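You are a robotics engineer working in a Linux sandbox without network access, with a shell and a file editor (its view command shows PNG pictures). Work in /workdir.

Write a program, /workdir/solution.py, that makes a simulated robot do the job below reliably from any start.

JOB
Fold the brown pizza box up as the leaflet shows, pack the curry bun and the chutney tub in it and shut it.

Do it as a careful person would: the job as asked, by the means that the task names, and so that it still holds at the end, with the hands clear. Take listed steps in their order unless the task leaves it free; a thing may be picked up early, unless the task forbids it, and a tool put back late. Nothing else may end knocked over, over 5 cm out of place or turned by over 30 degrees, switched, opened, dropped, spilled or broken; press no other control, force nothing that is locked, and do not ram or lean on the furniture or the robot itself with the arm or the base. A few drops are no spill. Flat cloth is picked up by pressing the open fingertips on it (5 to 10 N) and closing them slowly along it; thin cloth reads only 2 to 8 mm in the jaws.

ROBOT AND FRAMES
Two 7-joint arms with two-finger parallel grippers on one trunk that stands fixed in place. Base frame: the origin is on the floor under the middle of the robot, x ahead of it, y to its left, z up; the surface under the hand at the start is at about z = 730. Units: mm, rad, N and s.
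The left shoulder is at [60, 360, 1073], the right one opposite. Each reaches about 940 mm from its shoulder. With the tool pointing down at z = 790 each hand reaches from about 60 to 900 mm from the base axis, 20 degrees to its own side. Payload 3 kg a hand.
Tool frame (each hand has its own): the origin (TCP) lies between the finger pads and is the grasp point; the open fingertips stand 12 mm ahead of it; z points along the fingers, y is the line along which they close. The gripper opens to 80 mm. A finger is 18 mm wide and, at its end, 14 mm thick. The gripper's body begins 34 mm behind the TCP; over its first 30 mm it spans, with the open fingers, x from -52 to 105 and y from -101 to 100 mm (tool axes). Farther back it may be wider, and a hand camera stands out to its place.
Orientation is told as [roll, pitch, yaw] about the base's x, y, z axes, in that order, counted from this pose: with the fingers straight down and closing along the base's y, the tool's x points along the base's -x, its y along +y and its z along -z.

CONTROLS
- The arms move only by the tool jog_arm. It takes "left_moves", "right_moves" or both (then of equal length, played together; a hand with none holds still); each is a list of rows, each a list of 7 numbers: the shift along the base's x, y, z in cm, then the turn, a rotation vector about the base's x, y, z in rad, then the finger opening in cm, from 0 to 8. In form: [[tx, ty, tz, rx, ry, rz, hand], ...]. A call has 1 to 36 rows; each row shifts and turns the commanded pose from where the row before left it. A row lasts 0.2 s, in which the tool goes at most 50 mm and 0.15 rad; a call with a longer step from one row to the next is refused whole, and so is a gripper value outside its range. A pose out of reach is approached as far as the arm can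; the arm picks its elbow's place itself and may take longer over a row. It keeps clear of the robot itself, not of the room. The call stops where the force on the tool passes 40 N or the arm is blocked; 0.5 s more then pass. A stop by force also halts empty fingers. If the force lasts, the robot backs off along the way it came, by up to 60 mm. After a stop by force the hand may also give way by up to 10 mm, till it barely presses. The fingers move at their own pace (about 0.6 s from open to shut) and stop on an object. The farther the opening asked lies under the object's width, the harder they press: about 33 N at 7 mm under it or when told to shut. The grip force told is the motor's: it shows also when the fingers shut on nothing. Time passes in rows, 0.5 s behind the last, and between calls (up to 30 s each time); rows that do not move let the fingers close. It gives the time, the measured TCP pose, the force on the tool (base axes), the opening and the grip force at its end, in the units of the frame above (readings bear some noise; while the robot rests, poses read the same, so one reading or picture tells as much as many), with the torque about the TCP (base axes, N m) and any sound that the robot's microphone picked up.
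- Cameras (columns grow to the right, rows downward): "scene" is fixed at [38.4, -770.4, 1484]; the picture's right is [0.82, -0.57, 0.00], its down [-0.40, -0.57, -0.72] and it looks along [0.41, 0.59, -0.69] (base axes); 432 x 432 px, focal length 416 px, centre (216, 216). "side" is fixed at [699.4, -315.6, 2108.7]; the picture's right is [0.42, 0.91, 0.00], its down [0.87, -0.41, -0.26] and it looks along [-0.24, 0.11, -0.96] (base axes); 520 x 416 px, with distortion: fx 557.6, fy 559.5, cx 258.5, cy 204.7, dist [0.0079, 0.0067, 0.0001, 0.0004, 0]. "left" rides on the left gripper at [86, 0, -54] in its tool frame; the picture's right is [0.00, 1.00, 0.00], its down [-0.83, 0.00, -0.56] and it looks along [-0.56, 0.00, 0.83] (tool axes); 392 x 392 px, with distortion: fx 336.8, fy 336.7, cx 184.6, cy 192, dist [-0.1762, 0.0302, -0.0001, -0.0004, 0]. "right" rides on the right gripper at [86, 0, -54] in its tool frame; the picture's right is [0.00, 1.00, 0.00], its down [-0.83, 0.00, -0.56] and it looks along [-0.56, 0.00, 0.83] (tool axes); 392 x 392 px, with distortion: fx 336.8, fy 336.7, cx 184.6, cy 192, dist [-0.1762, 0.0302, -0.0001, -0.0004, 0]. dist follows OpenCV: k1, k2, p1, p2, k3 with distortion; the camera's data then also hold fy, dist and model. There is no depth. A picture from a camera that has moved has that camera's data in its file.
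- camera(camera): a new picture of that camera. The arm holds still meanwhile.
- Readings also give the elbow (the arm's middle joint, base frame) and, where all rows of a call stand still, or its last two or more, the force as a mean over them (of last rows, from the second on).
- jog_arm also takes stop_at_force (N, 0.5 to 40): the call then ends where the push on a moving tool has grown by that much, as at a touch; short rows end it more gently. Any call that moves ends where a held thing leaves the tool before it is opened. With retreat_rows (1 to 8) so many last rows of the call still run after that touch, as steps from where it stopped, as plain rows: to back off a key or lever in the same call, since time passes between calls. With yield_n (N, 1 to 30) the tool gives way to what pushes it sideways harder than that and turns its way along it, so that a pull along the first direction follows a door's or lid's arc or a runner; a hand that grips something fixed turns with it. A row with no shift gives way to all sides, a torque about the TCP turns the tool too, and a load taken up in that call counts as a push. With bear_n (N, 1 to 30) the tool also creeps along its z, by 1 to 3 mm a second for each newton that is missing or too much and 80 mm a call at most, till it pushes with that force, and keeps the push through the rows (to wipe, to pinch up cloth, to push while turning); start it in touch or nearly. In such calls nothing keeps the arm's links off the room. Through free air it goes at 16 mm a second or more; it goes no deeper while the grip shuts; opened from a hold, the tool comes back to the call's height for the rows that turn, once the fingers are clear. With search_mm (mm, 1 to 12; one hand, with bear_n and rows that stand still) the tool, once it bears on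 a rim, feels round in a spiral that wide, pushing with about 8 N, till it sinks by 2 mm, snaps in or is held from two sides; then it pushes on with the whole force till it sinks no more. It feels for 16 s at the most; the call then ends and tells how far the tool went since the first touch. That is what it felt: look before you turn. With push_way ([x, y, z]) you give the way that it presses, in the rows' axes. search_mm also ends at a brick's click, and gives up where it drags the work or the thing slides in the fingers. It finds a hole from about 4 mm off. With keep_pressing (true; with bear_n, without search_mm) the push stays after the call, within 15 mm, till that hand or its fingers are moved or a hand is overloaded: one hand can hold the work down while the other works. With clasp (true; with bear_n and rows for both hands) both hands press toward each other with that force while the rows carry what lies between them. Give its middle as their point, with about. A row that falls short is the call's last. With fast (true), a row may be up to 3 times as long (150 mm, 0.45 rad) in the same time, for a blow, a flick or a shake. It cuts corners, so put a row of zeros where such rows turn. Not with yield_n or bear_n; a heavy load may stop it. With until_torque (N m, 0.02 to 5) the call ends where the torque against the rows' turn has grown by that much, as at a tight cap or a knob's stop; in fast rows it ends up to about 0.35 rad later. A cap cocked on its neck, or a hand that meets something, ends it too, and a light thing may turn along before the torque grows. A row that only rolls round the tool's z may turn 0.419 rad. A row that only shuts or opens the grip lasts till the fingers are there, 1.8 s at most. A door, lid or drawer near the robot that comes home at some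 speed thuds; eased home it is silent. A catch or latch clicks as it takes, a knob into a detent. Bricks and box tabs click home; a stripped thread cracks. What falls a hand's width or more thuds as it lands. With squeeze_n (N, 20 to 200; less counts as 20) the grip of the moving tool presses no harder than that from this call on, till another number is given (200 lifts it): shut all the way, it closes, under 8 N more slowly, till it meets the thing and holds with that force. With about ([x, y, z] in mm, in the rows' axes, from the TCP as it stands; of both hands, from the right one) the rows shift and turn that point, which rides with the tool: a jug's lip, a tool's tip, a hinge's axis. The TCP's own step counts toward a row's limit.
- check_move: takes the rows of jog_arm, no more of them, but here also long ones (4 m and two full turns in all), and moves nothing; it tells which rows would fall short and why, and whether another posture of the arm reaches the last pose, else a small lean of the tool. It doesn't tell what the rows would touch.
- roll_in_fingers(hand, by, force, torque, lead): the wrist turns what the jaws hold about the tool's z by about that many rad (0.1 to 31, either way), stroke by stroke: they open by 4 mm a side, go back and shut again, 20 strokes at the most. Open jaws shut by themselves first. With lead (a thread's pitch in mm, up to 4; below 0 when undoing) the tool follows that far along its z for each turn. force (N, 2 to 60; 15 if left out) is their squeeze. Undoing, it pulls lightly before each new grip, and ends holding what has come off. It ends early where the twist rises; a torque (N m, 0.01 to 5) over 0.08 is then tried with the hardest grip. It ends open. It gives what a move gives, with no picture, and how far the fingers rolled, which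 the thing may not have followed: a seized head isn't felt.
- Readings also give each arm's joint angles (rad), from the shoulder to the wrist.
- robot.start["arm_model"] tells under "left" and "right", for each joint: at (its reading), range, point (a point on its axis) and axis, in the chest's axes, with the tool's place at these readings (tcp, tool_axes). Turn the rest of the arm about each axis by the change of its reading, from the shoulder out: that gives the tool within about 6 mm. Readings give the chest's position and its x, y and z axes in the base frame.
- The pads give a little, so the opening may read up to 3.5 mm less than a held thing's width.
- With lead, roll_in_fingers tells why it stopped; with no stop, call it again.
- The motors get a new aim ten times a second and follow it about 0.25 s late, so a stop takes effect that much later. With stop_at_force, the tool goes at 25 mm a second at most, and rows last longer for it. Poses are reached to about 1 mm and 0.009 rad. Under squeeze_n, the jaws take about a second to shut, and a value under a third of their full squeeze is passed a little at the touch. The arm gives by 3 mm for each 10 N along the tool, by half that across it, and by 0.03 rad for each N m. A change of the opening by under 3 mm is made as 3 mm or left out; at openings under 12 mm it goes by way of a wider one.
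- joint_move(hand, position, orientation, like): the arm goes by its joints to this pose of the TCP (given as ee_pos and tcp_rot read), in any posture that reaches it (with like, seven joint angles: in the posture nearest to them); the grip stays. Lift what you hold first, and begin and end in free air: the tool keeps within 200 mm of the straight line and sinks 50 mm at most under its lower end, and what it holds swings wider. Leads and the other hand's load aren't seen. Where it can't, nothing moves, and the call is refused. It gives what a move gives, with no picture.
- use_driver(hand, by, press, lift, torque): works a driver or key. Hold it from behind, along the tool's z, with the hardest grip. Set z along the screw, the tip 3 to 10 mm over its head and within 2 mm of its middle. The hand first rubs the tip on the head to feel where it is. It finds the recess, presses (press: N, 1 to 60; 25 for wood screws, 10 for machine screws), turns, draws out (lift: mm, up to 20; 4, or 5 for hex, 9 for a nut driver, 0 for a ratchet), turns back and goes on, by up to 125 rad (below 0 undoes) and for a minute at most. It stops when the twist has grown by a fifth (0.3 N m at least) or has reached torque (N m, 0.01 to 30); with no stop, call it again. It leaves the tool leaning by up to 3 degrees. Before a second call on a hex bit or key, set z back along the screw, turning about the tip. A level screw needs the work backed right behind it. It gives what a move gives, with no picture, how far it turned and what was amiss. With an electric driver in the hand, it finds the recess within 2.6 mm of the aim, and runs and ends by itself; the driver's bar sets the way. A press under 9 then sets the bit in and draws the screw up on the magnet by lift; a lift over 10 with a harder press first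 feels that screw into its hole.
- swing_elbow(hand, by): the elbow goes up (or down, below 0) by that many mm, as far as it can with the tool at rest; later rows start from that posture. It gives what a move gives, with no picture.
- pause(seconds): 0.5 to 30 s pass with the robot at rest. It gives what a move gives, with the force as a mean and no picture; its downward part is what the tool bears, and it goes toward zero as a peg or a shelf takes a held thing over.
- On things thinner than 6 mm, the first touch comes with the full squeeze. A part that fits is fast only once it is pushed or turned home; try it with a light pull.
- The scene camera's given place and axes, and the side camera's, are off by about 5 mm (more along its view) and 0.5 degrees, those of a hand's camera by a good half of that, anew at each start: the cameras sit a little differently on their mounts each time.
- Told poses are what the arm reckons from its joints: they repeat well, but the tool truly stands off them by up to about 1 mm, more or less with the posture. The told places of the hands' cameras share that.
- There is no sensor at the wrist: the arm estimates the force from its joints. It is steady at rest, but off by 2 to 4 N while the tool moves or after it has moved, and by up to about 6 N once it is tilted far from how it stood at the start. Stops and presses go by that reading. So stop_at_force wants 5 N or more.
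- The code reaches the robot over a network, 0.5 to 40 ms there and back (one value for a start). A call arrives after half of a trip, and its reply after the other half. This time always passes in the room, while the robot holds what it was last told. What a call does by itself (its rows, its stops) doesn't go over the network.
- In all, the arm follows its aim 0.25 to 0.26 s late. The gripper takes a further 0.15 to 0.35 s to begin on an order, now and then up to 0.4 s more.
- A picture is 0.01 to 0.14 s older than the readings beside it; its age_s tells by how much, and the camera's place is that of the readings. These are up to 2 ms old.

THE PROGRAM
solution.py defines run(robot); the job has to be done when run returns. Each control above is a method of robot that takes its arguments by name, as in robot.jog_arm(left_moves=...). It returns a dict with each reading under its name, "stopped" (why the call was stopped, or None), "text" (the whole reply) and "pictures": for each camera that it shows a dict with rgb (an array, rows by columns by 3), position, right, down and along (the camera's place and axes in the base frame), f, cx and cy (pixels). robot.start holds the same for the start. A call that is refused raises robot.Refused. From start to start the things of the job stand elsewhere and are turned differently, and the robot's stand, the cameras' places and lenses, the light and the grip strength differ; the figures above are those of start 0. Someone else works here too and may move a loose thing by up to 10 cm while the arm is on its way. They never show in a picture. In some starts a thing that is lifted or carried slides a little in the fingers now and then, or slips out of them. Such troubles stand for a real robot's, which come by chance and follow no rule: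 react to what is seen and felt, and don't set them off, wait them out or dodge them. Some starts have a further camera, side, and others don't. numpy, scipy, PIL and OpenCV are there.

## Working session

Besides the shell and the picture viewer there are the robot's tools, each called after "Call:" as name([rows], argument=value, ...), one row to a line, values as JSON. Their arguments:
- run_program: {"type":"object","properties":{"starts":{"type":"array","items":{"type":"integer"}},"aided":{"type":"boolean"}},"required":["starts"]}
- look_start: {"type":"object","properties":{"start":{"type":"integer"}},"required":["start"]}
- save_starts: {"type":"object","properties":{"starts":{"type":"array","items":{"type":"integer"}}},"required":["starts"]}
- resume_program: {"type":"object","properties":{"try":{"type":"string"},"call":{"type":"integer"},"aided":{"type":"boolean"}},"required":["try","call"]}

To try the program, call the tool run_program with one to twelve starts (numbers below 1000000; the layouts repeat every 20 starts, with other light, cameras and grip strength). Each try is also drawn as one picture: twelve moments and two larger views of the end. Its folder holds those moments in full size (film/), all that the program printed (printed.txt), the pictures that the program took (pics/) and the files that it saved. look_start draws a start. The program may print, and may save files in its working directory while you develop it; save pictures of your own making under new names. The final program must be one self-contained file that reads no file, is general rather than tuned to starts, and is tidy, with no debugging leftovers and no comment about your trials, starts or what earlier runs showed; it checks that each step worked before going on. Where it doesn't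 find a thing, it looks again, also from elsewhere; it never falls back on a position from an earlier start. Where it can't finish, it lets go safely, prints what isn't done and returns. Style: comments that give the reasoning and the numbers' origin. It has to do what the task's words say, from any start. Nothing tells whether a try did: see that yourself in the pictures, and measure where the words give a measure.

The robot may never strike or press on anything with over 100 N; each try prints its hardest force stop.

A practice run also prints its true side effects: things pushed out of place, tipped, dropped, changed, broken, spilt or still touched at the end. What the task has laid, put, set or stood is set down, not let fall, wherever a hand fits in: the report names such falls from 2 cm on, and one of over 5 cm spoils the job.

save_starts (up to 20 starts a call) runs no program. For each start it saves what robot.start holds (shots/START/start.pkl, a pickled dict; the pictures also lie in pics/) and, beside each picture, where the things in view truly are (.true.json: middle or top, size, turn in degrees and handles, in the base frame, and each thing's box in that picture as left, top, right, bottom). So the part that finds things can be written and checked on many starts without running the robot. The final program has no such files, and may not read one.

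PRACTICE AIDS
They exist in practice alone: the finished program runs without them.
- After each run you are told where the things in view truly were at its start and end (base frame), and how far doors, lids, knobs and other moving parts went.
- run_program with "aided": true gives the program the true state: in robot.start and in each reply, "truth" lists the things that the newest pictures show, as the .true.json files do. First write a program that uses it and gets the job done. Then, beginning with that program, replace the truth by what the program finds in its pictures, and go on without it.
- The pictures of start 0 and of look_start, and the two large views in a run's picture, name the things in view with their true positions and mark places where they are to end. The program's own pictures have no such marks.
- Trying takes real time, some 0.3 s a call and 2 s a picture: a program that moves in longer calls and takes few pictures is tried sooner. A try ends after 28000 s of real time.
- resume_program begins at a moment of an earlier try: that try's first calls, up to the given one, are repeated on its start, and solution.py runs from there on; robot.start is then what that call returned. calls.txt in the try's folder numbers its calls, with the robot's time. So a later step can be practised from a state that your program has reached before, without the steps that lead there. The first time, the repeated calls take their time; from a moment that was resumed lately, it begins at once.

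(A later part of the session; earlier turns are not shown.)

```bash
cd /workdir && sed -n 330,800p src/e_job.py
```

```text
            hands.shift(hand, 0, 0, down + 6, step=6)
        self.rise(hand)
        return held

    def drag_up(self, edge):
        """For an edge too far from its crease for the jaws: with the card held down, the finger is pressed against
        it by the arm and takes it up by friction."""
        hands, hand = self.hands, edge.hand
        level = self.set_beside(edge, 3.5)
        hands.go(hand, edge.hook(edge.depth - 3.5, level - 1.5), edge.hook(edge.depth - 8, level - 1.5),
                 edge.hook(edge.depth - 8, 10), step=2.5)
        hands.go(hand, *[edge.hook(*(edge.depth - 8, edge.depth - 2) * vec(*cos_sin(angle)) + (0.7, 0))
                         for angle in range(12, 43, 6)], step=6)
        held = hands.force(hand) @ edge.outward > 3
        hands.go(hand, edge.hook(edge.depth + 6, 45), edge.hook(edge.depth + 6, 80), step=20)
        return held

    def pry(self, edge, lift, view_v):
        """Gets a flat panel off the table. A crease keeps about 0.56 of what it is bent past 10 degrees, so even
        a lift that slips leaves the edge a little up for the next one."""
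        if self.box[edge.panel] > 15:
            return
        for _ in range(6):
            held = lift(edge)
            self.look_from(edge.hand, view_v, {edge.panel: (0, 24)})
            if self.box[edge.panel] > (4 if held else 12):
                return
        raise Failed('its edge does not come off the table')

    def fold_over(self, edge, top, overlap, dwell=0):
        """The inner finger stays pressed on one spot of the card, while the closing jaws and the rolling hand take
        the outer one round the crease to the angle top. The longer it stays there, the less it springs back."""
        hands, hand, rest = self.hands, edge.hand, self.box[edge.panel]
        way = np.array([edge.against(angle, min(overlap, 4 + angle / 4)) for angle in np.linspace(rest, top, 40)])
        way = np.maximum([way[0] + (4, 0), *way], (-99, 0.5))
        self.descend(hand, *edge.hook(way[0, 0], way[0, 1] + 7))
        down = self.press_card(edge, *way[0], 20)
        spot = way[0, 0] - math.sqrt((OPEN + FINGER_THICK) ** 2 - (way[0, 1] - CARD) ** 2), CARD
        widths = np.linalg.norm(way - spot, axis=1) - FINGER_THICK
        openings = np.linspace(OPEN, widths[-1], int((OPEN - widths[-1]) / 3.1) + 1)
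        stops = [edge.span(*(np.interp(-opening, -widths, column) for column in way.T), opening, down) for opening in openings]
        hands.go(hand, *stops, grip=np.maximum(openings - 6.2, openings[-1] - 3.1), squeeze_n=200)
        if dwell:
            hands.wait(dwell)
        hands.go(hand, *stops[-3::-2], grip=openings[-3::-2])
        hands.shift(hand, 0, 0, down + 6, step=6)
        self.rise(hand)

    def fold_side(self, sign):
        edge = Edge(('side', sign), LEFT, (sign * BASE_U, 0), (sign, 0), SIDE_DEEP)
        self.look_from(LEFT, 100)
        self.pry(edge, self.pinch_up, 100)
        self.fold_over(edge, 122, 19, dwell=20)
        self.look_from(LEFT, 130, {edge.panel: (0, 90)}, u=80 * sign)
        check(self.box[edge.panel] > 50, 'it does not stay up')

    def fold_ears(self, end, top, dwell=0):
        """The outer finger of the half open hand sweeps each ear round its crease, 36 mm out from it."""
        hands, hand, grip = self.hands, LEFT if end == FRONT else RIGHT, 50
        if end == FRONT:
            self.hold(RIGHT, -62, 130)
        else:
            self.hold(LEFT, 55 if self.box['front wall'] else 112, -130, force=18)
        height = 25
        hands.fly(hand, hands.reachable(hand, (0, end * 170, 75)), (0, end * 170, height), tool=ACROSS[hand], grip=grip)
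        for sign in (FAR, NEAR):
            slope = 1 / math.tan(math.radians(self.box['side', sign] + 5))
            roll = turn_y(-7 * sign)    # takes the wrist away from the leaflet, or from the right shoulder

            def against(angle, gap=0.0):
                c, s = cos_sin(angle)
                clear = FINGER_THICK / 2 * abs(c) + FINGER_WIDE / 2 * abs(s) + CARD / 2 + gap
                u, v = BASE_U + 30 * slope - 36 * s + clear * c, SIDE_V + 36 * c + clear * s
                return vec(sign * u, end * v, height + 22 * slope * s) - roll[:, 0] * sign * (grip + FINGER_THICK) / 2

            def beyond(tip):
                return tip[0], end * 170, tip[2]

            first = max(self.box['ear', sign, end] - 25, 0)
            hands.go(hand, beyond(against(first, 14)), against(first, 14), tool=roll @ ACROSS[hand], step=30)
            hands.go(hand, *map(against, np.linspace(first, top, 11)), step=15)
            if dwell:
                hands.wait(dwell)
            hands.go(hand, *map(against, range(top - 15, 44, -15)), against(45, 10), beyond(against(45, 10)), step=20)
        hands.go(hand, hands.reachable(hand, (0, end * 170, 75)))
        ears = [('ear', sign, end) for sign in (FAR, NEAR)]
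        self.believe(self.box.but(dict.fromkeys(ears, 0.63 * (top - 30) + 1.5 * dwell)))
        self.look_from(hand, 130 * end, dict.fromkeys(ears, (0, 110)))
        check(min(self.box[ear] for ear in ears) > 35, 'an ear still stands out')

    def fold_front_wall(self):
        """Front wall, wall top and inner wall go up as one, pushed with the side of the shut fingers."""
        edge = Edge('front wall', LEFT, (0, BASE_V), (0, 1), FRONT_EDGE_V - BASE_V)
        self.hold(RIGHT, -62, 130)
        self.pry(edge, self.drag_up, 170)
        self.bend(edge, edge.paddle, 110, 15)
        self.look_from(LEFT, 170, {'front wall': (0, 90)})
        check(self.box['front wall'] > 30, 'it does not stay up')

    def lock_inner_wall(self):
        """The rear finger pushes the inner wall over the ears and down, the jaws press it against the front
        wall till its tabs are in their slots. Meanwhile the right hand sets one side after the other
        upright, so that its ear gets between the two walls."""
        hands, leaning = self.hands, turn_x(15) @ ACROSS[RIGHT]     # away from the left hand
        self.release()
        self.pinch_side(RIGHT, FAR, -65, leaning)
        hands.shift(RIGHT, 0, 0, -7, step=2)
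        hands.fly(LEFT, (0, 215, 110), (0, 215, 45), tool=DOWN, grip=30)
        roof = ((169, 50), (149, 62), (129, 72), (114, 76), (103, 71), (95, 64), (90, 57), (87, 52))
        hands.go(LEFT, *[(0, v, w) for v, w in roof], step=6)
        hands.shift(RIGHT, 0, 0, 7, step=3)
        self.unpinch(RIGHT)
        self.pinch_side(RIGHT, NEAR, -65, leaning)
        hands.go(LEFT, (0, 83, 45), (0, 81, 38), (0, 80, 30), (0, 80, 10), step=3)
        self.unpinch(RIGHT)
        hands.go(LEFT, (0, 80, 5.5), step=2)
        self.seat_tabs()
        self.believe(self.box.but({'front wall': 90, 'wall top': 82, 'inner wall': 98, ('side', FAR): 88,
                                   ('side', NEAR): 88, ('ear', FAR, FRONT): 90, ('ear', NEAR, FRONT): 90}))
        hands.fly_both(self.view(LEFT, 130), self.view(RIGHT, -130), grip=OPEN)
        walls = dict.fromkeys(('front wall', ('side', FAR), ('side', NEAR)), (45, 95))
        self.look([LEFT, RIGHT], walls)
        check(min(self.box[name] for name in walls) > 80, 'the walls spring open')

    def seat_tabs(self):
        """With the jaws round the two walls: squeezes them together, which brings the tabs over their slots,
        and draws the inner one down till they catch. A push on the wall's top then clicks them home."""
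        hands, clicks = self.hands, self.hands.clicks
        for _ in range(self.TRIES + 1):
            hands.go(LEFT, *[(0, 85, 5.5)] * 8, grip=0, squeeze_n=200, step=2)
            check(hands.opening(LEFT) < 13, 'the two walls do not come together')      # three layers are 9 mm
            hands.jaws(LEFT, 0, squeeze_n=20)       # so that the layers can slide on each other
            hands.press(LEFT, 21)
            hands.go(LEFT, (0, 85, 5), step=3)
            hands.jaws(LEFT, 20, rows=5)
            if not self.holds():        # a wall that springs back pushes the jaws open
                break
        else:
            raise Failed('the tabs do not catch')
        hands.shift(LEFT, 0, 0, 60, step=20)
        for u in (0, -45, 45):
            hands.fly(LEFT, (u, 88, 56), grip=0)
            hands.go(LEFT, (u, 88, WALL_TOP - 1), step=2)
            firm = hands.press(LEFT, 22) > 15 and abs(hands.tip(LEFT)[2] - WALL_TOP) < 3
            hands.go(LEFT, (u, 88, 65), step=10)
            check(firm, 'the wall has sprung open')
            if hands.clicks >= clicks + 2:
                return

    def fold_wing(self, sign):
        """A wing has to stand square by itself to pass inside the side: it is pressed nearly flat for a while."""
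        edge = Edge(('wing', sign), RIGHT, (sign * WING_U, -235), (sign, 0), WING_DEEP)
        self.look_from(RIGHT, -330)
        self.pry(edge, self.pinch_up, -330)
        self.fold_over(edge, 160, 9, dwell=20)
        self.look_from(RIGHT, -330, {edge.panel: (0, 110)}, u=75 * sign)
        check(self.box[edge.panel] > 82, 'it springs back too far')

    def fold_flap(self):
        """The flap has to stay about 15 degrees short of square: its spring is what holds the lid shut."""
        edge = Edge('flap', RIGHT, (0, FLAP_V), (0, -1), FLAP_DEEP)
        self.look_from(RIGHT, -350)
        self.pry(edge, self.pinch_up, -350)
        self.fold_over(edge, 145, 9)
        self.hands.fly_both(self.view(LEFT, 55), (self.view(RIGHT, -260, u=-40)[0], DOWN), grip=OPEN)     # along the crease
        self.look([LEFT, RIGHT], {'flap': (0, 110)})
        check(self.box['flap'] > 55, 'it springs back too far')

    def raise_lid(self):
        """The lid is lifted by its far wing till it stays off the table, then pushed upright from behind."""
        hands = self.hands
        self.hold(LEFT, 55, -250, force=16)
        if self.box['back wall'] < 12:
            def by_wing(angle):
                return on_lid(angle, 0, 127, WING_U, 13.5), turn_x(15 - 0.8 * angle) @ ACROSS[RIGHT]

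            tip, tool = by_wing(0)
            hands.fly(RIGHT, tip + (0, -13, 50), tool=tool, grip=30)
            hands.go(RIGHT, tip, step=15)
            hands.jaws(RIGHT, 0, rows=5, squeeze_n=20)
            check(1 < hands.opening(RIGHT) < 8, 'the wing is not between the jaws')
            hands.go(RIGHT, *map(by_wing, (*range(5, 71, 6), *range(64, 21, -7))), step=25)
            hands.jaws(RIGHT, 30)
            hands.shift(RIGHT, *hands.aimed_tool(RIGHT)[:, 2] * -50)
            self.look_from(RIGHT, -300, {'back wall': (0, 45)})
            check(self.box['back wall'] > 12, 'the lid falls back onto the table')

        tool = turn_x(30) @ ACROSS[RIGHT]

        def behind(angle):
            return on_lid(min(angle, 90), max(angle - 90, 0), 160) - turn_x(30) @ vec(0, FINGER_WIDE / 2, 0)

        first = self.box['back wall'] - 4
        hands.fly(RIGHT, behind(first) + (0, -50, 90), behind(first) + (0, -45, 0), tool=tool, grip=0)
        hands.go(RIGHT, *map(behind, np.linspace(first, 103, 13)), step=20)
        hands.wait(30)
        hands.go(RIGHT, *map(behind, np.linspace(95, 35, 8)), behind(35) + (0, -40, 0), behind(35) + (0, -40, 60), step=25)
        self.release()
        hands.fly_both(self.view(LEFT, 130), self.view(RIGHT, -320, 200), grip=OPEN)
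        self.look([LEFT, RIGHT], {'back wall': (0, 80)})
        check(self.box['back wall'] > 30, 'the back wall does not stay up')

    # ---- packing

    def search(self, thing):
        """Looks where the thing was last seen, then round there, then all over the left hand's part of the table."""
        hands, last = self.hands, self.last_seen[thing]
        views = [(x, y, 260) for y in (120, 320, -100) for x in (400, 600)]
        if last is not None:
            views = [(*last[:2], 150), (*last[:2], 260)] + views
        hands.set_frame(0, 0, 0)
        for x, y, height in views:
            # Its camera stands 86 mm aside and looks 34 degrees inward: this brings the place between the fingers.
            hands.fly(LEFT, hands.reachable(LEFT, (x, y - 20 + 0.25 * height, height)), tool=ACROSS[LEFT], grip=OPEN)
            place = thing.find(self.picture(LEFT))
            if place is not None:
                return place
        raise Failed('it is nowhere to be seen')

    def hover(self, thing, place):
        """Comes close over the thing, jaws across it, till a last look finds it still there. Gives its frame."""
        hands = self.hands
        for _ in range(4):
            yaw = (place[3] + 135) % 180 - 135 if thing is BUN else 0      # least turn to how it goes into the box
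            hands.set_frame(*place[:2], yaw)
            hands.fly(LEFT, (20, 0, 85), tool=DOWN, grip=72)
            seen = thing.find(self.picture(LEFT))
            if seen is not None and np.linalg.norm(seen[:2] - place[:2]) < 15:
                frame = *seen[:2], yaw + ((seen[3] - yaw + 90) % 180 - 90 if thing is BUN else 0)
                hands.set_frame(*frame)
                self.last_seen[thing] = seen
                return frame
            place = self.search(thing) if seen is None else seen
        raise Failed('it does not lie still')

    def in_tray(self, thing, place):
        """Whether the thing stands on the base, clear of where wings and flap come down."""
        u, v, _ = turn_z(-self.box['yaw']) @ (place[:3] - vec(self.box['x'], self.box['y'], 0))
        extent = np.linalg.norm(turn_z(place[3] - self.box['yaw']) * thing.half_axes, axis=1)
        return abs(u) + extent[0] < 76 and -84 < v - extent[1] and v + extent[1] < 72 and place[2] < 12

    def take(self, thing):
        """Takes the thing that lies under the hand, and gives the height of its foot."""
        hands = self.hands
        hands.fly(LEFT, (0, 0, 50), tool=DOWN)
        foot = hands.touch_down(LEFT)       # on the board, the table or the card
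        check(foot < BOARD + 6, 'a finger meets it from above')
        hands.go(LEFT, (0, 0, foot + 4.5), step=3)
        hands.jaws(LEFT, 56, squeeze_n=20)
        for width in (thing.grip, thing.grip - 3.2):
            hands.jaws(LEFT, width)
            for _ in range(4):      # jaws that take a soft thing for a rigid one press on for a moment, then come back
                hands.wait(1)
                if hands.opening(LEFT) > width - 1:
                    break
            if self.holds(least=0.9):
                return foot
        raise Failed('the jaws close on nothing')

    def holds(self, least=0.6):
        """Empty jaws read under 0.3 N. The reading is noisy, so a low one is taken again."""
        for _ in range(3):
            if self.hands.grip_force(LEFT) > least:
                return True
            self.hands.wait(0.5)
        return False

    def carry(self, tip, **options):
        """So light a grip may be told as lost when it is not."""
        for _ in range(self.TRIES):
            try:
                self.hands.fly(LEFT, tip, **options)
                break
            except Failed as trouble:
                if LOST not in str(trouble) or not self.holds():
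                    raise
        else:
            raise Failed('the hand does not get there with it')
        check(self.holds(), 'it has slipped out of the jaws')

    def bring(self, frame, spot, tool, over_foot):
        """Lifts what the hand holds well over the walls and sets its foot down on the spot."""
        height = WALL_TOP + 20 + over_foot
        self.carry((*self.hands.tip(LEFT)[:2], height), step=10)
        self.hands.set_frame(*frame)
        self.carry((*spot[:2], height), tool=tool, step=20)
        self.carry(vec(*spot) + (0, 0, over_foot + 5), step=10)
        self.carry(vec(*spot) + (0, 0, over_foot), step=2)

    def pack(self, thing):
        """The bun goes lengthwise into the near half, the tub beside it: both stay clear of wings and flap."""
        hands = self.hands
        u, tool = (-24, ACROSS[LEFT]) if thing is BUN else (40, DOWN)
        place = self.search(thing)
        if self.in_tray(thing, place):
            return
        source = self.hover(thing, place)
        foot = self.take(thing)
        over_foot = hands.tip(LEFT)[2] - foot
        try:
            self.bring(self.box.place, (u, -5, CARD), tool, over_foot)
        except Failed:
            if self.holds():
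                self.bring(source, (0, 0, foot), DOWN, over_foot)
            raise
        hands.jaws(LEFT, 62, rows=4)
        hands.go(LEFT, (u, -5, 90), step=20)
        hands.fly(LEFT, self.view(LEFT, 30, 150), grip=OPEN)
        picture = self.picture(LEFT)
        self.fit(self.box, [picture, self.picture(RIGHT)])
        place = self.last_seen[thing] = thing.find(picture)
        check(place is not None and self.in_tray(thing, place), 'it does not lie inside the tray')

    # ---- shutting

    def shut(self):
        """The front finger of the open right hand brings the lid over. The left fingertips first keep the tray
        from sliding, then bend the flap in behind the front wall."""
        hands = self.hands
        back_wall, first = self.box['back wall'], self.box['back wall'] + self.box['lid'] - 7

        def pushing(angle):
            """angle counts back wall and lid together. The finger backs toward the crease to make room."""
            wall = min(back_wall + angle - first - 7, 90)
            along, lean = np.interp(angle, (110, 145, 160), (160, 87, 76)), np.interp(angle, (130, 160), (30, 20))
            corner = OPEN / 2 + FINGER_THICK * (180 - angle > lean)
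            return on_lid(wall, angle - wall, along) - turn_x(lean) @ vec(0, corner, 0), turn_x(lean) @ DOWN

        hands.fly(LEFT, ((0, 170, 130), DOWN), ((0, 170, 130), ACROSS[RIGHT]), ((0, 125, 70), turn_x(-60) @ ACROSS[RIGHT]),
                  grip=0)
        hands.go(LEFT, (0, 96, 45), step=8)
        tip, tool = pushing(first)
        hands.fly(RIGHT, tip + (0, -50, 70), tip + (0, -25, 0), tool=tool, grip=OPEN)
        hands.go(RIGHT, *map(pushing, np.linspace(first, 150, 20)), step=15)
        hands.go(RIGHT, *map(pushing, (160, 166)), step=3, stop_at_force=12)        # a wing that lands on a side stops it
        hands.go(LEFT, (0, 112, 45), (0, 112, 56.5), (0, 95, 56.5), step=8)
        hands.go(LEFT, (0, 83, 56.5), step=2)
        hands.go(RIGHT, pushing(172), step=1)
        hands.go(LEFT, (0, 125, 58), step=5)
        hands.go(RIGHT, pushing(180), step=1, stop_at_force=20)
        hands.shift(RIGHT, 0, -4, 15, step=5)
        hands.fly(RIGHT, (0, -110, 130), step=20)
        hands.fly(LEFT, ((0, 170, 130), ACROSS[RIGHT]), ((0, 170, 150), DOWN))
        self.believe(self.box.but({'back wall': 89, 'lid': 91, 'flap': 88}))
        hands.fly_both(self.view(LEFT, 200, 110), self.view(RIGHT, -200, 110), grip=OPEN)
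        pictures = [self.picture(LEFT), self.picture(RIGHT)]
        self.fit(sweep(self.box, pictures, [self.lid_choice()]), pictures, {'lid': (0, 96)})
        check(self.box['lid'] > 86, 'the lid does not stay down')


def run(robot):
    Job(robot).work()
```

```bash
cd /workdir && cat src/c_sight.py src/c_things.py
```

```text
# ---------------------------------------------------------------------------------------- seeing

class Camera:
    """What is learnt about a hand camera: its colour cast and how far it sits off its told place."""

    MOUNT_ERROR = vec(3, 3, 3, 0.005, 0.005, 0.005)     # mm and rad: a good half of 5 mm and 0.5 degrees

    def __init__(self):
        self.gains = None
        self.offset = np.zeros(6)

    def balance(self, rgb):
        """The table is grey and fills most of the first picture: make it so."""
        rgb = np.asarray(rgb, np.float32)
        if self.gains is None:
            top = rgb.max(axis=2)
            pale = rgb[(top > 60) & (top < 240) & (rgb.min(axis=2) > 0.72 * top)]
            self.gains = np.median(pale[:, 1:2] / pale, axis=0)
        return rgb * self.gains


def hand_blocks(opening, own):
    """Blocks in the tool frame (low and high corner) that enclose a hand, with a few mm to spare."""
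    blocks = [((-13, opening / 2 - 4, -15), (13, opening / 2 + 19, 16)),
              ((-15, opening / 2 - 4, -45), (15, opening / 2 + 32, -15))]
    blocks += [((x0, -y1, z0), (x1, -y0, z1)) for (x0, y0, z0), (x1, y1, z1) in blocks]
    return blocks if own else blocks + [((-55, -105, -110), (110, 105, -30)), ((-110, -110, -400), (110, 110, -110))]


def card_coloured(rgb):
    """Card has about 35 % less blue than green (less so where the picture is nearly burnt out) and 20 % less
    green than red. The table and the leaflet are paler, the board and the floor redder."""
    red, green, blue = np.moveaxis(rgb, -1, 0)
    return (green - blue > np.minimum(0.17 * green + 3, 25)) & (green > 0.66 * red) & (green < 1.05 * red)


class Picture:
    """A hand camera's picture, with the places of both hands at that moment."""

    def __init__(self, camera, data, hands):
        self.camera = camera
        self.rgb = camera.balance(data['rgb'])
        self.yellow = self.rgb[..., 1] - self.rgb[..., 2]
        self.told_eye = vec(*data['position'])
        self.told_axes = np.column_stack([data['right'], data['down'], data['along']])
        self.focal, self.centre = vec(data['f'], data['fy']), vec(data['cx'], data['cy']) - 0.5
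        self.lens = vec(*data['dist'])
        self.hands = hands      # (TCP, tool axes, blocks) of each

    def view(self):
        offset = self.camera.offset
        return self.told_eye + self.told_axes @ offset[:3], self.told_axes @ cv2.Rodrigues(offset[3:])[0]

    def project(self, points):
        """Columns and rows of points; far off the picture for those that are out of view."""
        eye, axes = self.view()
        x, y, z = np.moveaxis((points - eye) @ axes, -1, 0)
        ahead = np.hypot(x, y) < 1.1 * z
        x, y = x / np.where(ahead, z, np.inf), y / np.where(ahead, z, np.inf)
        k1, k2, p1, p2, k3 = self.lens
        r2 = x * x + y * y
        scale = 1 + r2 * (k1 + r2 * (k2 + r2 * k3))
        bent = np.stack([x * scale + 2 * p1 * x * y + p2 * (r2 + 2 * x * x),
                         y * scale + 2 * p2 * x * y + p1 * (r2 + 2 * y * y)], axis=-1)
        return np.where(ahead[..., None], self.centre + self.focal * bent, -1e3)

    def rays(self, pixels):
        matrix = np.array([[self.focal[0], 0, self.centre[0]], [0, self.focal[1], self.centre[1]], [0, 0, 1]])
        flat = cv2.undistortPoints(np.asarray(pixels, float).reshape(-1, 1, 2), matrix, self.lens)[:, 0]
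        return unit(np.column_stack([flat, np.ones(len(flat))]) @ self.view()[1].T)

    def hidden(self, rays):
        """Which of the rays meet a hand."""
        hit = np.zeros(rays.shape[:-1], bool)
        for tcp, tool, blocks in self.hands:
            eye, own_rays = tool.T @ (self.view()[0] - tcp), rays @ tool + 1e-12
            for low, high in blocks:
                a, b = (low - eye) / own_rays, (high - eye) / own_rays
                hit |= np.maximum(np.minimum(a, b).max(axis=-1), 0) < np.maximum(a, b).min(axis=-1)
        return hit

    def within(self, pixels, margin=1):
        return ((pixels > margin) & (pixels < np.array(self.yellow.shape[::-1]) - 1 - margin)).all(axis=-1)

    def grid(self, step=4):
        """Rays through a grid of pixels that no hand hides, and whether each shows card."""
        rows, columns = np.mgrid[step // 2:self.rgb.shape[0]:step, step // 2:self.rgb.shape[1]:step].reshape(2, -1)
        rays = self.rays(np.column_stack([columns, rows]))
        clear = ~self.hidden(rays)
        return rays[clear], card_coloured(self.rgb[rows, columns])[clear]


def sample(image, pixels):
    return cv2.remap(image, pixels.astype(np.float32), None, cv2.INTER_LINEAR, borderMode=cv2.BORDER_REPLICATE)


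class Outline:
    """The points of a box's rim that stand out against the background in one picture, each matched
    with the place nearby where the card's colour really ends."""

    def __init__(self, box, picture, reach):
        self.picture = picture
        eye = picture.view()[0]
        owners, own_points, along, outward = [], [], [], []
        for index, (name, turn, shift, own_eye, height) in enumerate(box.faces(eye)):
            panel = PANELS[name]
            owners.append(np.full(len(panel.rim), index))
            own_points.append(np.column_stack([panel.rim, np.full(len(panel.rim), height)]))
            outward.append(panel.outward @ turn[:, :2].T)
            along.append(np.cross(outward[-1], turn[:, 2]))
        self.owners, self.own_points, along, outward = map(np.concatenate, (owners, own_points, along, outward))

        points = self.points(box)
        pixels, rays = picture.project(points), unit(points - eye)
        aside = unit(np.cross(rays, along))
        aside *= np.sign((aside * outward).sum(axis=1, keepdims=True))
        pixel, gap = 1 / picture.focal[0], 5 / np.linalg.norm(points - eye, axis=1, keepdims=True)
        keep = picture.within(pixels, 4) & box.covers(eye, rays - 3 * pixel * aside)
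        for angle in (pixel, gap / 2, gap, 5 * pixel):      # slits under 5 mm show no background
            keep &= ~box.covers(eye, rays + angle * aside)
        keep &= ~picture.hidden(rays)
        self.owners, self.own_points, pixels = self.owners[keep], self.own_points[keep], pixels[keep]
        self.normals = unit((picture.project(points + along)[keep] - pixels) @ [[0, -1], [1, 0]])
        self.normals *= np.sign((self.normals * (picture.project(points + aside)[keep] - pixels)).sum(axis=1, keepdims=True))
        self.targets, self.found = self._match(pixels, reach) if keep.any() else (pixels, np.zeros(0, bool))

    def _match(self, pixels, reach):
        """The steepest fall of yellow along each normal, within reach pixels."""
        steps = np.arange(-reach - 3, reach + 3.1, 0.5)
        profile = sample(self.picture.yellow, pixels[:, None] + steps[:, None] * self.normals[:, None])
        fall = cv2.filter2D(profile, -1, np.array([[1, 2, 2, 1.5, 0, -1.5, -2, -2, -1]]) / 6.5)
        best = 6 + np.argmax(fall[:, 6:-6] * (1 - 0.3 * (steps[6:-6] / reach) ** 2), axis=1)
        before, peak, after = (fall[np.arange(len(best)), best + i] for i in (-1, 0, 1))
        fine = np.clip(0.25 * (after - before) / np.maximum(2 * peak - before - after, 1e-3), -0.5, 0.5)
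        targets = pixels + (steps[best] + fine)[:, None] * self.normals
        inside = sample(self.picture.rgb, (targets - 2.5 * self.normals)[:, None])[:, 0]
        return targets, card_coloured(inside) & (peak > 0.3 * (inside[:, 1] - inside[:, 2])) & (peak > 6)

    def points(self, box):
        turns, shifts = map(np.array, zip(*box.frames().values()))
        return np.einsum('nij,nj->ni', turns[self.owners], self.own_points) + shifts[self.owners]

    def misses(self, box):
        """How many pixels the matched points lie off the rim of this box."""
        return ((self.picture.project(self.points(box)) - self.targets) * self.normals).sum(axis=1)[self.found]


def fit_box(box, pictures, loose, cameras=(), reaches=(16, 8, 4, 3)):
    """Fits the values named in loose (name: how far it may be off) and the given cameras' offsets to the
    pictures. Returns the box and the share of its rim that then lies on an edge."""
    names = list(loose)
    guess = np.concatenate([[box[name] for name in names], np.zeros(6 * len(cameras))])
    spread = np.concatenate([[loose[name] for name in names], *[Camera.MOUNT_ERROR] * len(cameras)])
    values = np.concatenate([guess[:len(names)], *[camera.offset for camera in cameras]])

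    def take(values):
        for camera, offset in zip(cameras, values[len(names):].reshape(-1, 6)):
            camera.offset = offset.copy()
        return box.but(zip(names, values))

    for reach in reaches:
        outlines = [Outline(take(values), picture, reach) for picture in pictures]

        def errors(values):
            # Neighbouring points err alike, so each counts less than its own 0.3 pixel would suggest.
            trial = take(values)
            misses = np.concatenate([outline.misses(trial) for outline in outlines])
            return np.concatenate([misses / (1 + (4 * misses / reach) ** 2) ** 0.4, (values - guess) / spread])

        values = least_squares(errors, values, x_scale=spread, max_nfev=12).x
    box = take(values)
    on_edge = sum((np.abs(outline.misses(box)) < 2).sum() for outline in outlines)
    return box, on_edge / max(sum(len(outline.found) for outline in outlines), 100)


def agreement(box, grids):
    """Pixels of card that this box would cover, less those of background that it would."""
    return sum((2 * card[box.covers(eye, rays)] - 1).sum() for eye, rays, card in grids)


def sweep(box, pictures, choices):
    """Each choice lists changes to the box. Makes, choice by choice, the one that agrees best with the
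    pictures; of equally good ones the smallest."""
    grids = [(picture.view()[0], *picture.grid()) for picture in pictures]
    for changes in choices:
        box = box.but(max(changes, key=lambda change: agreement(box.but(change), grids)
                          - 0.1 * sum(abs(value - box[name]) for name, value in change.items())))
    return box


class TopView:
    """Several pictures laid out on the table's plane: rows run along x, columns along y."""

    CELL = 2.0
    CORNER = vec(100, -800)
    SHAPE = (400, 700)

    def __init__(self, pictures, height=0.0):
        self.places = self.CORNER + self.CELL * np.moveaxis(np.indices(self.SHAPE), 0, -1)
        points = np.dstack([self.places, np.full(self.SHAPE, TABLE_Z + height)])
        self.rgb, self.contrast = np.zeros((*self.SHAPE, 3), np.float32), np.zeros(self.SHAPE, np.float32)
        nearest = np.full(self.SHAPE, np.inf)
        for picture in pictures:
            rays, pixels = points - picture.view()[0], picture.project(points)
            distance = np.linalg.norm(rays, axis=-1)
            better = picture.within(pixels, 3) & (distance < nearest)
            better[better] = ~picture.hidden(rays[better])
            nearest[better] = distance[better]
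            self.rgb[better] = sample(picture.rgb, pixels)[better]
            # Change of brightness across 3 pixels, as a share of it: the same in light and shade.
            grey = np.log(cv2.GaussianBlur(picture.rgb[..., 1], (0, 0), 1.0) + 25)
            self.contrast[better] = sample(cv2.morphologyEx(grey, cv2.MORPH_GRADIENT, np.ones((3, 3))), pixels)[better]
        self.seen = np.isfinite(nearest)

    def footprint(self, box):
        """Cells under the box."""
        mask = np.zeros(self.SHAPE, np.uint8)
        for name, (turn, shift) in box.frames().items():
            corners = PANELS[name].corners @ turn[:2, :2].T + shift[:2]
            cv2.fillConvexPoly(mask, np.rint((corners - self.CORNER) / self.CELL).astype(np.int32)[:, ::-1], 1)
        return mask

    def find_box(self, box):
        """The place where the box, folded as given, covers most card and has least round it."""
        card = np.where(card_coloured(self.rgb), 1, -1).astype(np.float32) * self.seen
        half = 190      # cells: the blank reaches 350 mm from the middle of its base
        card = cv2.copyMakeBorder(card, half, half, half, half, cv2.BORDER_CONSTANT, value=0)
        x, y = self.CORNER + self.CELL * half

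        def best_at(yaw):
            inner = self.footprint(box.but({'x': x, 'y': y, 'yaw': yaw}))[:2 * half + 1, :2 * half + 1]
            pattern = 2.0 * inner - cv2.dilate(inner, np.ones((21, 21)))
            _, score, _, (column, row) = cv2.minMaxLoc(cv2.matchTemplate(card, pattern.astype(np.float32), cv2.TM_CCORR))
            return score, *self.places[row, column], yaw

        rough = max(map(best_at, range(-180, 180, 6)))[3]
        return box.but(zip(Box.PLACE, max(map(best_at, range(rough - 4, rough + 5)))[1:]))

    def table_edge(self):
        """The x at which the grey table begins."""
        grey = self.seen & (self.rgb.min(axis=2) > 0.75 * self.rgb.max(axis=2)) & (self.rgb[..., 1] > 60)
        table = (grey | card_coloured(self.rgb)).sum(axis=1) > 0.6 * self.seen.sum(axis=1)
        deep = np.convolve(table, np.ones(30), 'valid') == 30
        return self.places[np.argmax(deep), 0, 0]

    def clutter(self, box):
        """Places of the sharp edges on the table that are not the box's own; shadows are softer."""
        sharp = (self.contrast > 0.16) & ~cv2.dilate(self.footprint(box), np.ones((9, 9))).astype(bool)
        sharp &= self.places[..., 0] > self.table_edge() + 12
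        _, labels, stats, _ = cv2.connectedComponentsWithStats(sharp.astype(np.uint8))
        return self.places[sharp & (stats[labels, cv2.CC_STAT_AREA] > 15)]


# ------------------------------------------------------------------------------- the bun and the tub

def bun_coloured(rgb):
    """The crust has hardly any blue; board and card have over half as much as green, the floor little green."""
    red, green, blue = np.moveaxis(rgb, -1, 0)
    return (blue < 0.47 * green) & (green > 0.52 * red) & (green < 0.92 * red) & (green > 30)


def lid_coloured(rgb):
    red, green, blue = np.moveaxis(rgb, -1, 0)
    return (green > 1.15 * red + 5) & (green > 1.12 * blue + 5)


class Thing:
    """A thing to pack. Its coloured part is close to an ellipsoid with the given half axes (the first one
    the longest), whose middle stands that high over the thing's foot. grip is the opening that holds it."""

    def __init__(self, name, coloured, half_axes, middle, grip):
        self.name, self.coloured, self.half_axes, self.middle, self.grip = name, coloured, vec(*half_axes), middle, grip

    def find(self, picture):
        """Foot (x, y, height over the table) and yaw of the patch that has the thing's shape, or None."""
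        mask = self.coloured(cv2.GaussianBlur(picture.rgb, (0, 0), 1.0)).astype(np.uint8)
        mask = cv2.morphologyEx(mask, cv2.MORPH_OPEN, np.ones((3, 3)))
        fits = []
        for contour in cv2.findContours(mask, cv2.RETR_EXTERNAL, cv2.CHAIN_APPROX_NONE)[0]:
            if cv2.contourArea(contour) > 250:
                # Glare bites notches out of the patch: only points on its hull are on the true outline.
                hull, pixels = cv2.convexHull(contour), contour[:, 0].astype(float)
                pixels = pixels[[cv2.pointPolygonTest(hull, tuple(pixel), True) < 1.5 for pixel in pixels]]
                rays = picture.rays(pixels)
                own = picture.within(pixels, 2) & ~picture.hidden(rays)
                if own.sum() > 0.6 * cv2.arcLength(hull, True) / 1.1:
                    fits.append(self._fit(picture.view()[0], rays[own]))
        fits = [(miss, place) for miss, place in fits if miss < 0.03 and -25 < place[2] < 40]
        return min(fits, key=lambda fit: fit[0])[1] if fits else None

    def _fit(self, eye, rays):
        """Squeezed so that the ellipsoid is a ball of radius 1, each ray of the outline grazes it."""
        def misses(place):
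            squeeze = turn_z(place[3]) / self.half_axes
            to_middle = (place[:3] + (0, 0, TABLE_Z + self.middle) - eye) @ squeeze
            return np.linalg.norm(np.cross(unit(rays @ squeeze), to_middle), axis=1) - 1

        spots = eye[:2] + rays[:, :2] * (TABLE_Z + self.middle - eye[2]) / np.minimum(rays[:, 2:], -0.1)
        longest = np.linalg.eigh(np.cov(spots.T))[1][:, 1]
        guess = vec(*spots.mean(axis=0), 0, math.degrees(math.atan2(longest[1], longest[0])))
        fit = least_squares(misses, guess, loss='cauchy', f_scale=0.03, max_nfev=30)
        return np.median(np.abs(fit.fun)), fit.x


BOARD = 12.0        # thickness of the serving board
# Squeezed to 47.3 mm the bun pushes back with under 2 N, far from the 7 N that dent it. The tub is 43 mm
# across under its lid.
BUN = Thing('curry bun', bun_coloured, (50.5, 26, 15), 15, grip=47.3)
TUB = Thing('chutney tub', lid_coloured, (23.5, 23.5, 4), 27, grip=41)
```

```bash
cd /workdir && cat dev/wrap.py dev/devjob.py tmp/extra.py dev/ed.py; ./lg 079 . 220 | head -120
```

```text
# ---- development harness (never part of the final program)
import pickle as _pickle, base64 as _b64, traceback as _tb, time as _time
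np.set_printoptions(precision=1, suppress=True, linewidth=200)
_LOG = open('log.txt', 'w', buffering=1)
def log(*a): print(*a, file=_LOG)
_SHORT = {'left side':'Ls','right side':'Rs','left front ear':'Lfe','right front ear':'Rfe','left back ear':'Lbe','right back ear':'Rbe','front wall':'fw','wall top':'wt','inner wall':'iw','back wall':'bw','lid':'lid','left lid wing':'Lw','right lid wing':'Rw','lid flap':'fl'}
class Spy:
    """Passes calls on, and logs each with the truth if there is any."""
    def __init__(s, robot, n=0):
        s._r = robot; s.start = robot.start; s.Refused = robot.Refused; s.n = n; s.seen = {}; s.hands = None; s.shots = []; s.truth = {}; s.t0 = _time.time()
    def __getattr__(s, name):
        def call(**kw):
            import sys
            s.n += 1
            f = sys._getframe(1); who = []
            while f:
                n = f.f_code.co_name
                if not n.startswith(('_', '<')) and n not in ('go', 'fly', 'shift', 'jaws', 'go_both', 'run', 'call'): who.append(n)
                f = f.f_back
            try: r = getattr(s._r, name)(**kw)
            except Exception as e:
                log(f'[{s.n}] {name} REFUSED {e}'); raise
            s.note(name, kw, r, who[0] if who else '')
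            return r
        return call
    def note(s, name, kw, r, who):
        out = f'[{s.n}] {who}'
        H = s.hands
        if name == 'camera':
            s.shots.append({'n': s.n, 'cam': kw['camera'], 'pic': r['pictures'][kw['camera']], 'truth': r.get('truth'), 'reading': {k: v for k, v in H.reading.items() if k not in ('pictures', 'truth', 'text', 'arm_model')}})
            out += ' cam ' + kw['camera']
        elif H is not None and 'left_ee_pos' in r:
            old = H.reading; H.reading = r
            for h in (LEFT, RIGHT):
                if h + '_moves' in kw or kw.get('hand') == h or np.linalg.norm(H.force(h)) > 9:
                    out += ' %s(%.1f %.1f %.1f) F(%.0f %.0f %.0f)' % (h[0].upper(), *H.tip(h), *H.force(h))
                    if r[h + '_grip_force'] > 0.8 and r[h + '_opening'] > 1: out += ' g%.1f/%.1fN' % (r[h + '_opening'], r[h + '_grip_force'])
            H.reading = old
        if r.get('truth'): s.truth.update({t['name']: t for t in r['truth']})
        for k, v in _SHORT.items():
            t = s.truth.get('brown pizza box ' + k)
            if t and abs(t['now'] - s.seen.get(v, 0)) > 2.2: s.seen[v] = t['now']; out += f" {v}={t['now']:.0f}"
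        for k, v in (('brown pizza box', 'box'), ('curry bun', 'bun'), ('chutney tub', 'tub'), ('serving board', 'board'), ('pizza box leaflet', 'leaf')):
            t = s.truth.get(k)
            if t:
                now = np.array(t['centre'] + [(t['yaw'] + (360 if v == 'box' else 180)) % 360 - 180, t['tilt']])
                if v not in s.seen or np.abs(now - s.seen[v]).max() > 1.5: s.seen[v] = now; out += ' %s<%.0f %.0f %.0f %.0f/%.0f>' % (v, *now)
        if r.get('stopped'): out += ' STOP ' + r['stopped'][:110]
        for k in r:
            if 'out of reach' in k: out += ' SHORT ' + r[k][:110]
        for l in r.get('text', '').split('\n'):
            if l and not l.startswith(('left', 'right', 'chest', 'time', 'stop')) and name != 'camera': out += ' | ' + l[:80]
        log(out)
    def dump(s):
        for d in s.shots: d['pic'] = dict(d['pic']); d['pic']['rgb'] = cv2.imencode('.png', np.asarray(d['pic']['rgb']))[1].tobytes()
        _pickle.dump(s.shots, open('shots.pkl', 'wb'))
        log('real time %.0f s' % (_time.time() - s.t0))


_TN = {'left side':('side',1),'right side':('side',-1),'left front ear':('ear',1,1),'right front ear':('ear',-1,1),'left back ear':('ear',1,-1),'right back ear':('ear',-1,-1),'front wall':'front wall','wall top':'wall top','inner wall':'inner wall','back wall':'back wall','lid':'lid','left lid wing':('wing',1),'right lid wing':('wing',-1),'lid flap':'flap'}
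_SN = {v: _SHORT[k] for k, v in _TN.items()}
_fit_box = fit_box
def fit_box(*a, **k):
    r = _fit_box(*a, **k); DevJob.share = r[1]; return r
class DevJob(Job):
    def true_box(s):
        T = s.robot.truth; b = T.get('brown pizza box')
        if b: return Box({'x': b['centre'][0], 'y': b['centre'][1], 'yaw': (b['yaw'] + 360) % 360 - 180., **{v: float(T['brown pizza box ' + k]['now']) for k, v in _TN.items() if 'brown pizza box ' + k in T}})
    def fit(s, box, pictures, changed=None):
        changed = changed or {}; t0 = _time.process_time(); err = None
        s.robot.fits.append({'n': s.robot.n, 'count': len(pictures), 'box': dict(box.values), 'changed': changed, 'cams': {h: (c.gains, c.offset.copy()) for h, c in s.cameras.items()}})
        try: Job.fit(s, box, pictures, changed)
        except Failed as e: err = e
        s.report(changed, t0)
        if TRUST and s.true_box():
            T = s.true_box(); s.believe(T.but({k: 0.0 for k in PANELS if abs(T[k]) < 2.5 and not box[k]}))
        elif err: raise err
    def report(s, changed=(), t0=None):
        T = s.true_box(); out = '    fit %.2f' % DevJob.share + (' %.1fs' % (_time.process_time() - t0) if t0 else '')
        if T:
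            d = s.box.place - T.place; out += ' err(%.1f %.1f %.1f)' % (*(turn_z(-T['yaw'])[:2, :2] @ d[:2]), d[2])
            out += ''.join(' %s %.0f/%.0f' % (_SN[k], s.box[k], T[k]) for k in _SN if k in changed or abs(s.box[k] - T[k]) > 6)
        else: out += ' at(%.1f %.1f %.1f)' % tuple(s.box.place) + ''.join(' %s %.0f' % (_SN[k], s.box[k]) for k in changed)
        log(out)
    def survey(s):
        Job.survey(s); s.report(); log('    spots', s.free_spot(215), s.free_spot(115), 'edge', s.table_edge, {t.name: p for t, p in s.last_seen.items()}, [c.offset * [1, 1, 1, 57, 57, 57] for c in s.cameras.values()])
    def attempt(s, name, step):
        if s.skip:
            s.skip = name != STATE['name']; return True
        if s.stop: return False
        log('==', name, 't=%.0f' % s.hands.reading['time'], 'elbows', [np.array(s.hands.reading[h + '_elbow']).round() for h in (LEFT, RIGHT)])
        def logged():
            try: step()
            except Exception as e: log('!!', name, repr(e)[:300]); raise
        ok = Job.attempt(s, name, logged)
        st = {'name': name, 'n': s.robot.n, 'box': s.box.values, 'held': s.held, 'seen': {t.name: p for t, p in s.last_seen.items()}, 'cams': {h: c.__dict__ for h, c in s.cameras.items()},
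              'hands': {k: v for k, v in s.hands.__dict__.items() if k not in ('robot', 'reading')}, 'reading': {k: v for k, v in s.hands.reading.items() if k not in ('pictures', 'truth', 'arm_model')}, 'spy': s.robot.seen,
              'extra': {k: v for k, v in s.__dict__.items() if k not in ('robot', 'hands', 'cameras', 'box', 'spot', 'held', 'last_seen', 'skip', 'stop')}}
        _pickle.dump(st, open('state_%s.pkl' % name.replace(' ', '_'), 'wb'))
        s.stop = bool(UNTIL and UNTIL in name)
        return ok
def run(robot):
    global STATE
    if robot.start['time'] < 1: STATE = None
    spy = Spy(robot); job = DevJob(spy); spy.hands = job.hands; job.skip = bool(STATE); job.stop = False; spy.fits = []
    if TRIES: job.TRIES = TRIES
    if STATE:
        spy.n = STATE['n']; spy.seen = STATE['spy']; job.box = Box(STATE['box']); job.held = STATE['held']; job.last_seen = {t: STATE['seen'][t.name] for t in (BUN, TUB)}
        job.hands.__dict__.update(STATE['hands']); job.hands.reading = STATE['reading']; job.__dict__.update(STATE['extra'])
        for h, c in STATE['cams'].items(): job.cameras[h].__dict__.update(c)
    try: job.work()
    except Exception: log(_tb.format_exc()); raise
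    finally:
        spy.dump(); _pickle.dump(spy.fits, open('fits.pkl', 'wb'))
Hands.POSTURE[RIGHT] = [0.3, -0.2, -0.4, 2.3, -0.2, 0.9, -1.4]
def _prep(self):
    self.release(); self.hands.fly(LEFT, self.view(LEFT, 150)); self.hands.set_frame(0, 0, 0); self.hands.fly(RIGHT, (470, -400, 220))
    self.hands.take_posture(RIGHT, (480, -400, 200), ACROSS[RIGHT]); self.hands.set_frame(*self.box.place); log(self.hands.reading['right_joint angles'])
Job.steps = lambda self: [('set the back ears', None), ('prep', lambda: _prep(self)), ('far wing', lambda: self.fold_wing(FAR)), ('near wing', lambda: self.fold_wing(NEAR)), ('flap', self.fold_flap)]
def edit(f, *pairs):
    f = '/workdir/' + f; s = open(f).read()
    for a, b in pairs:
        assert s.count(a) == 1, (s.count(a), a)
        s = s.replace(a, b)
    open(f, 'w').write(s)
def between(f, a, b, new):
    """replaces from the start of a up to the start of b"""
    f = '/workdir/' + f; s = open(f).read(); assert s.count(a) == 1, (s.count(a), a)
    i = s.index(a); j = s.index(b, i + 1); open(f, 'w').write(s[:i] + new + s[j:])
== prep t=350 elbows [array([ 339.,  277., 1221.]), array([ 163., -612., 1254.])]
[185] release L(0.2 54.3 70.0) F(0 1 -2) Ls=75 Rs=73 fw=47 wt=48 iw=56 box<451 -119 731 2/0>
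[186] logged L(-0.1 149.3 170.2) F(-0 -2 -1)
[187] logged R(470.2 -399.5 220.2) F(-0 2 -0)
[188] take_posture R(480.5 -400.1 199.2) F(-1 -0 1)
[0.073, -0.161, -0.171, 2.63, -0.049, 0.674, -1.63]
== far wing t=356 elbows [array([ 241.,  369., 1344.]), array([  90., -372., 1398.])]
[189] look_from R(0.0 -329.3 171.5) F(-1 -1 -0)
    fit 0.86 0.2s err(-0.9 -0.5 -0.3) Lfe 90/74 Rfe 90/76 Lbe 104/97 fw 90/47 wt 82/48 iw 98/56
[191] descend R(84.3 -234.8 10.0) F(-0 -0 2)
[192] set_beside R(84.2 -234.6 2.7) F(-3 0 6)
[193] set_beside R(75.0 -235.8 3.1) F(1 1 0)
[194] press_card R(75.8 -235.8 2.2) F(-6 -1 10)
[195] press R(75.8 -235.8 2.1) F(-9 -1 19)
[196] press R(75.8 -235.8 2.1) F(-10 -1 21)
[197] pinch_up R(84.1 -235.9 10.3) F(-7 2 16) g48.6/1.2N box<456 -118 732 1/0>
[198] pinch_up R(85.5 -235.5 16.2) F(-1 1 -0)
[199] rise R(84.9 -236.3 73.7) F(-1 2 0)
[200] look_from R(-0.1 -329.1 170.5) F(-1 1 0)
    fit 0.99 0.3s err(-0.8 -1.0 0.6) Lfe 90/73 Rfe 90/76 Lbe 104/97 fw 90/46 wt 82/48 iw 98/56 Lw 3/1
[202] descend R(85.6 -235.1 10.7) F(-0 -2 1)
[203] set_beside R(83.6 -235.4 2.6) F(-2 -0 5)
[204] set_beside R(75.0 -235.9 3.0) F(-0 1 1)
[205] press_card R(77.2 -235.7 2.0) F(-3 0 8)
[206] press R(77.2 -235.7 1.9) F(-7 1 18)
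[207] press R(77.2 -235.7 1.9) F(-8 1 20)
[208] pinch_up R(76.3 -235.8 2.1) F(-6 1 4) STOP stopped in row 2 (right hand): the force on the tool passed its limit at 40 N (the readings are from after the
[209] pinch_up R(76.8 -235.7 14.8) F(-1 -2 -2) box<453 -117 732 0/0>
[210] rise R(76.9 -235.5 74.5) F(1 -1 -0)
[211] look_from R(0.3 -330.4 170.4) F(-1 0 -1)
    fit 0.87 0.3s err(-0.1 -1.3 0.1) Lfe 90/73 Rfe 90/76 Lbe 105/97 fw 90/46 wt 82/48 iw 98/56 Lw 2/1
[213] descend R(84.8 -234.6 10.3) F(1 0 0)
[214] set_beside R(83.7 -235.3 2.3) F(-4 -1 6)
[215] set_beside R(75.6 -235.6 3.4) F(1 -1 0)
[216] press_card R(77.4 -235.4 2.3) F(-1 -1 7)
[217] press R(77.4 -235.4 2.1) F(-6 -1 19)
[218] press R(77.4 -235.4 2.1) F(-7 -1 21)
[219] pinch_up R(78.8 -235.2 2.2) F(-1 -2 1) STOP stopped in row 2 (right hand): the force on the tool passed its limit at 40 N (the readings are from after the
[220] pinch_up R(79.1 -235.6 15.4) F(1 1 -0) box<448 -114 731 -2/0>
[221] rise R(78.7 -235.5 75.3) F(-1 1 0)
[222] look_from R(0.6 -330.4 170.0) F(-0 -1 -1)
    fit 0.84 0.3s err(-0.6 -0.9 -0.3) Lfe 90/73 Rfe 90/76 Lbe 106/97 fw 90/46 wt 82/48 iw 98/55 Lw 2/1
[224] descend R(84.9 -235.0 10.1) F(1 -2 -0)
[225] set_beside R(83.3 -235.2 2.4) F(-3 -1 5)
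[226] set_beside R(74.7 -235.5 3.0) F(1 -1 0)
[227] press_card R(76.5 -234.9 2.1) F(-2 -1 7)
[228] press R(76.6 -234.9 2.0) F(-6 -1 18)
[229] press R(76.6 -234.9 1.9) F(-8 -1 23)
[230] pinch_up R(77.4 -235.0 2.1) F(-0 -0 1) STOP stopped in row 3 (right hand): the force on the tool passed its limit at 40 N (the readings are from after the
[231] pinch_up R(77.4 -235.1 14.9) F(0 -1 -2) box<443 -111 731 -5/0>
[232] rise R(78.1 -235.5 74.8) F(-1 -1 -0)
[233] look_from R(-0.4 -329.7 170.2) F(-1 1 -2)
    fit 0.81 0.3s err(-0.4 -0.7 0.1) Lfe 90/73 Rfe 90/76 Lbe 106/97 fw 90/46 wt 82/48 iw 98/55 Lw 2/1
[235] descend R(84.7 -235.1 10.2) F(0 0 -0)
[236] set_beside R(84.1 -235.1 2.1) F(-2 0 4)
[237] set_beside R(76.0 -234.2 2.6) F(0 1 -0)
[238] press_card R(76.8 -234.6 2.0) F(-4 0 8)
[239] press R(76.8 -234.6 1.9) F(-6 -1 18)
[240] press R(76.8 -234.6 1.8) F(-7 -1 21)
[241] pinch_up R(80.8 -234.1 6.1) F(-1 2 4) box<447 -110 732 -5/0> STOP stopped in row 8 (right hand): the force on the tool passed its limit at 40 N (the readings are from after the
[242] pinch_up R(81.1 -234.5 18.5) F(-1 0 0)
[243] rise R(80.7 -234.5 73.6) F(-1 -2 -1)
[244] look_from R(1.0 -329.8 170.8) F(-1 1 -3)
    fit 0.84 0.3s err(-1.3 -0.2 -0.2) Lfe 90/72 Rfe 90/75 Lbe 107/97 Rbe 103/97 fw 90/46 wt 82/47 iw 98/55 Lw 2/1
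[246] descend R(84.2 -235.3 9.5) F(-1 1 0)
[247] set_beside R(83.8 -234.9 2.4) F(-2 0 5)
[248] set_beside R(75.2 -235.0 3.7) F(-0 1 0)
[249] press_card R(76.7 -234.7 2.2) F(-4 2 8)
[250] press R(76.7 -234.7 2.1) F(-7 0 20)
[251] press R(76.7 -234.7 2.1) F(-7 0 20)
[252] press R(76.7 -234.7 2.1) F(-8 0 23)
[253] pinch_up R(77.7 -234.7 2.2) F(-2 -0 1) STOP stopped in row 2 (right hand): the force on the tool passed its limit at 40 N (the readings are from after the
[254] pinch_up R(78.0 -234.7 15.3) F(0 -0 -0) box<445 -110 732 -6/0>
[255] rise R(77.9 -235.1 74.2) F(-0 -1 -2)
[256] look_from R(0.4 -329.2 169.7) F(1 1 -1)
    fit 0.82 0.3s err(-0.9 -0.9 0.0) Lfe 90/72 Rfe 90/75 Lbe 107/97 Rbe 104/97 fw 90/46 wt 82/47 iw 98/55 Lw 2/0
!! far wing Failed('its edge does not come off the table')
[258] let_go L(-9.6 127.6 170.3) F(-2 0 -2)
[259] let_go L(-9.7 127.6 170.3) F(-2 0 -2)
[260] let_go R(6.6 -329.4 169.7) F(-0 1 -0)
[261] let_go R(6.6 -329.4 169.7) F(-0 0 -0)
real time 159 s
```

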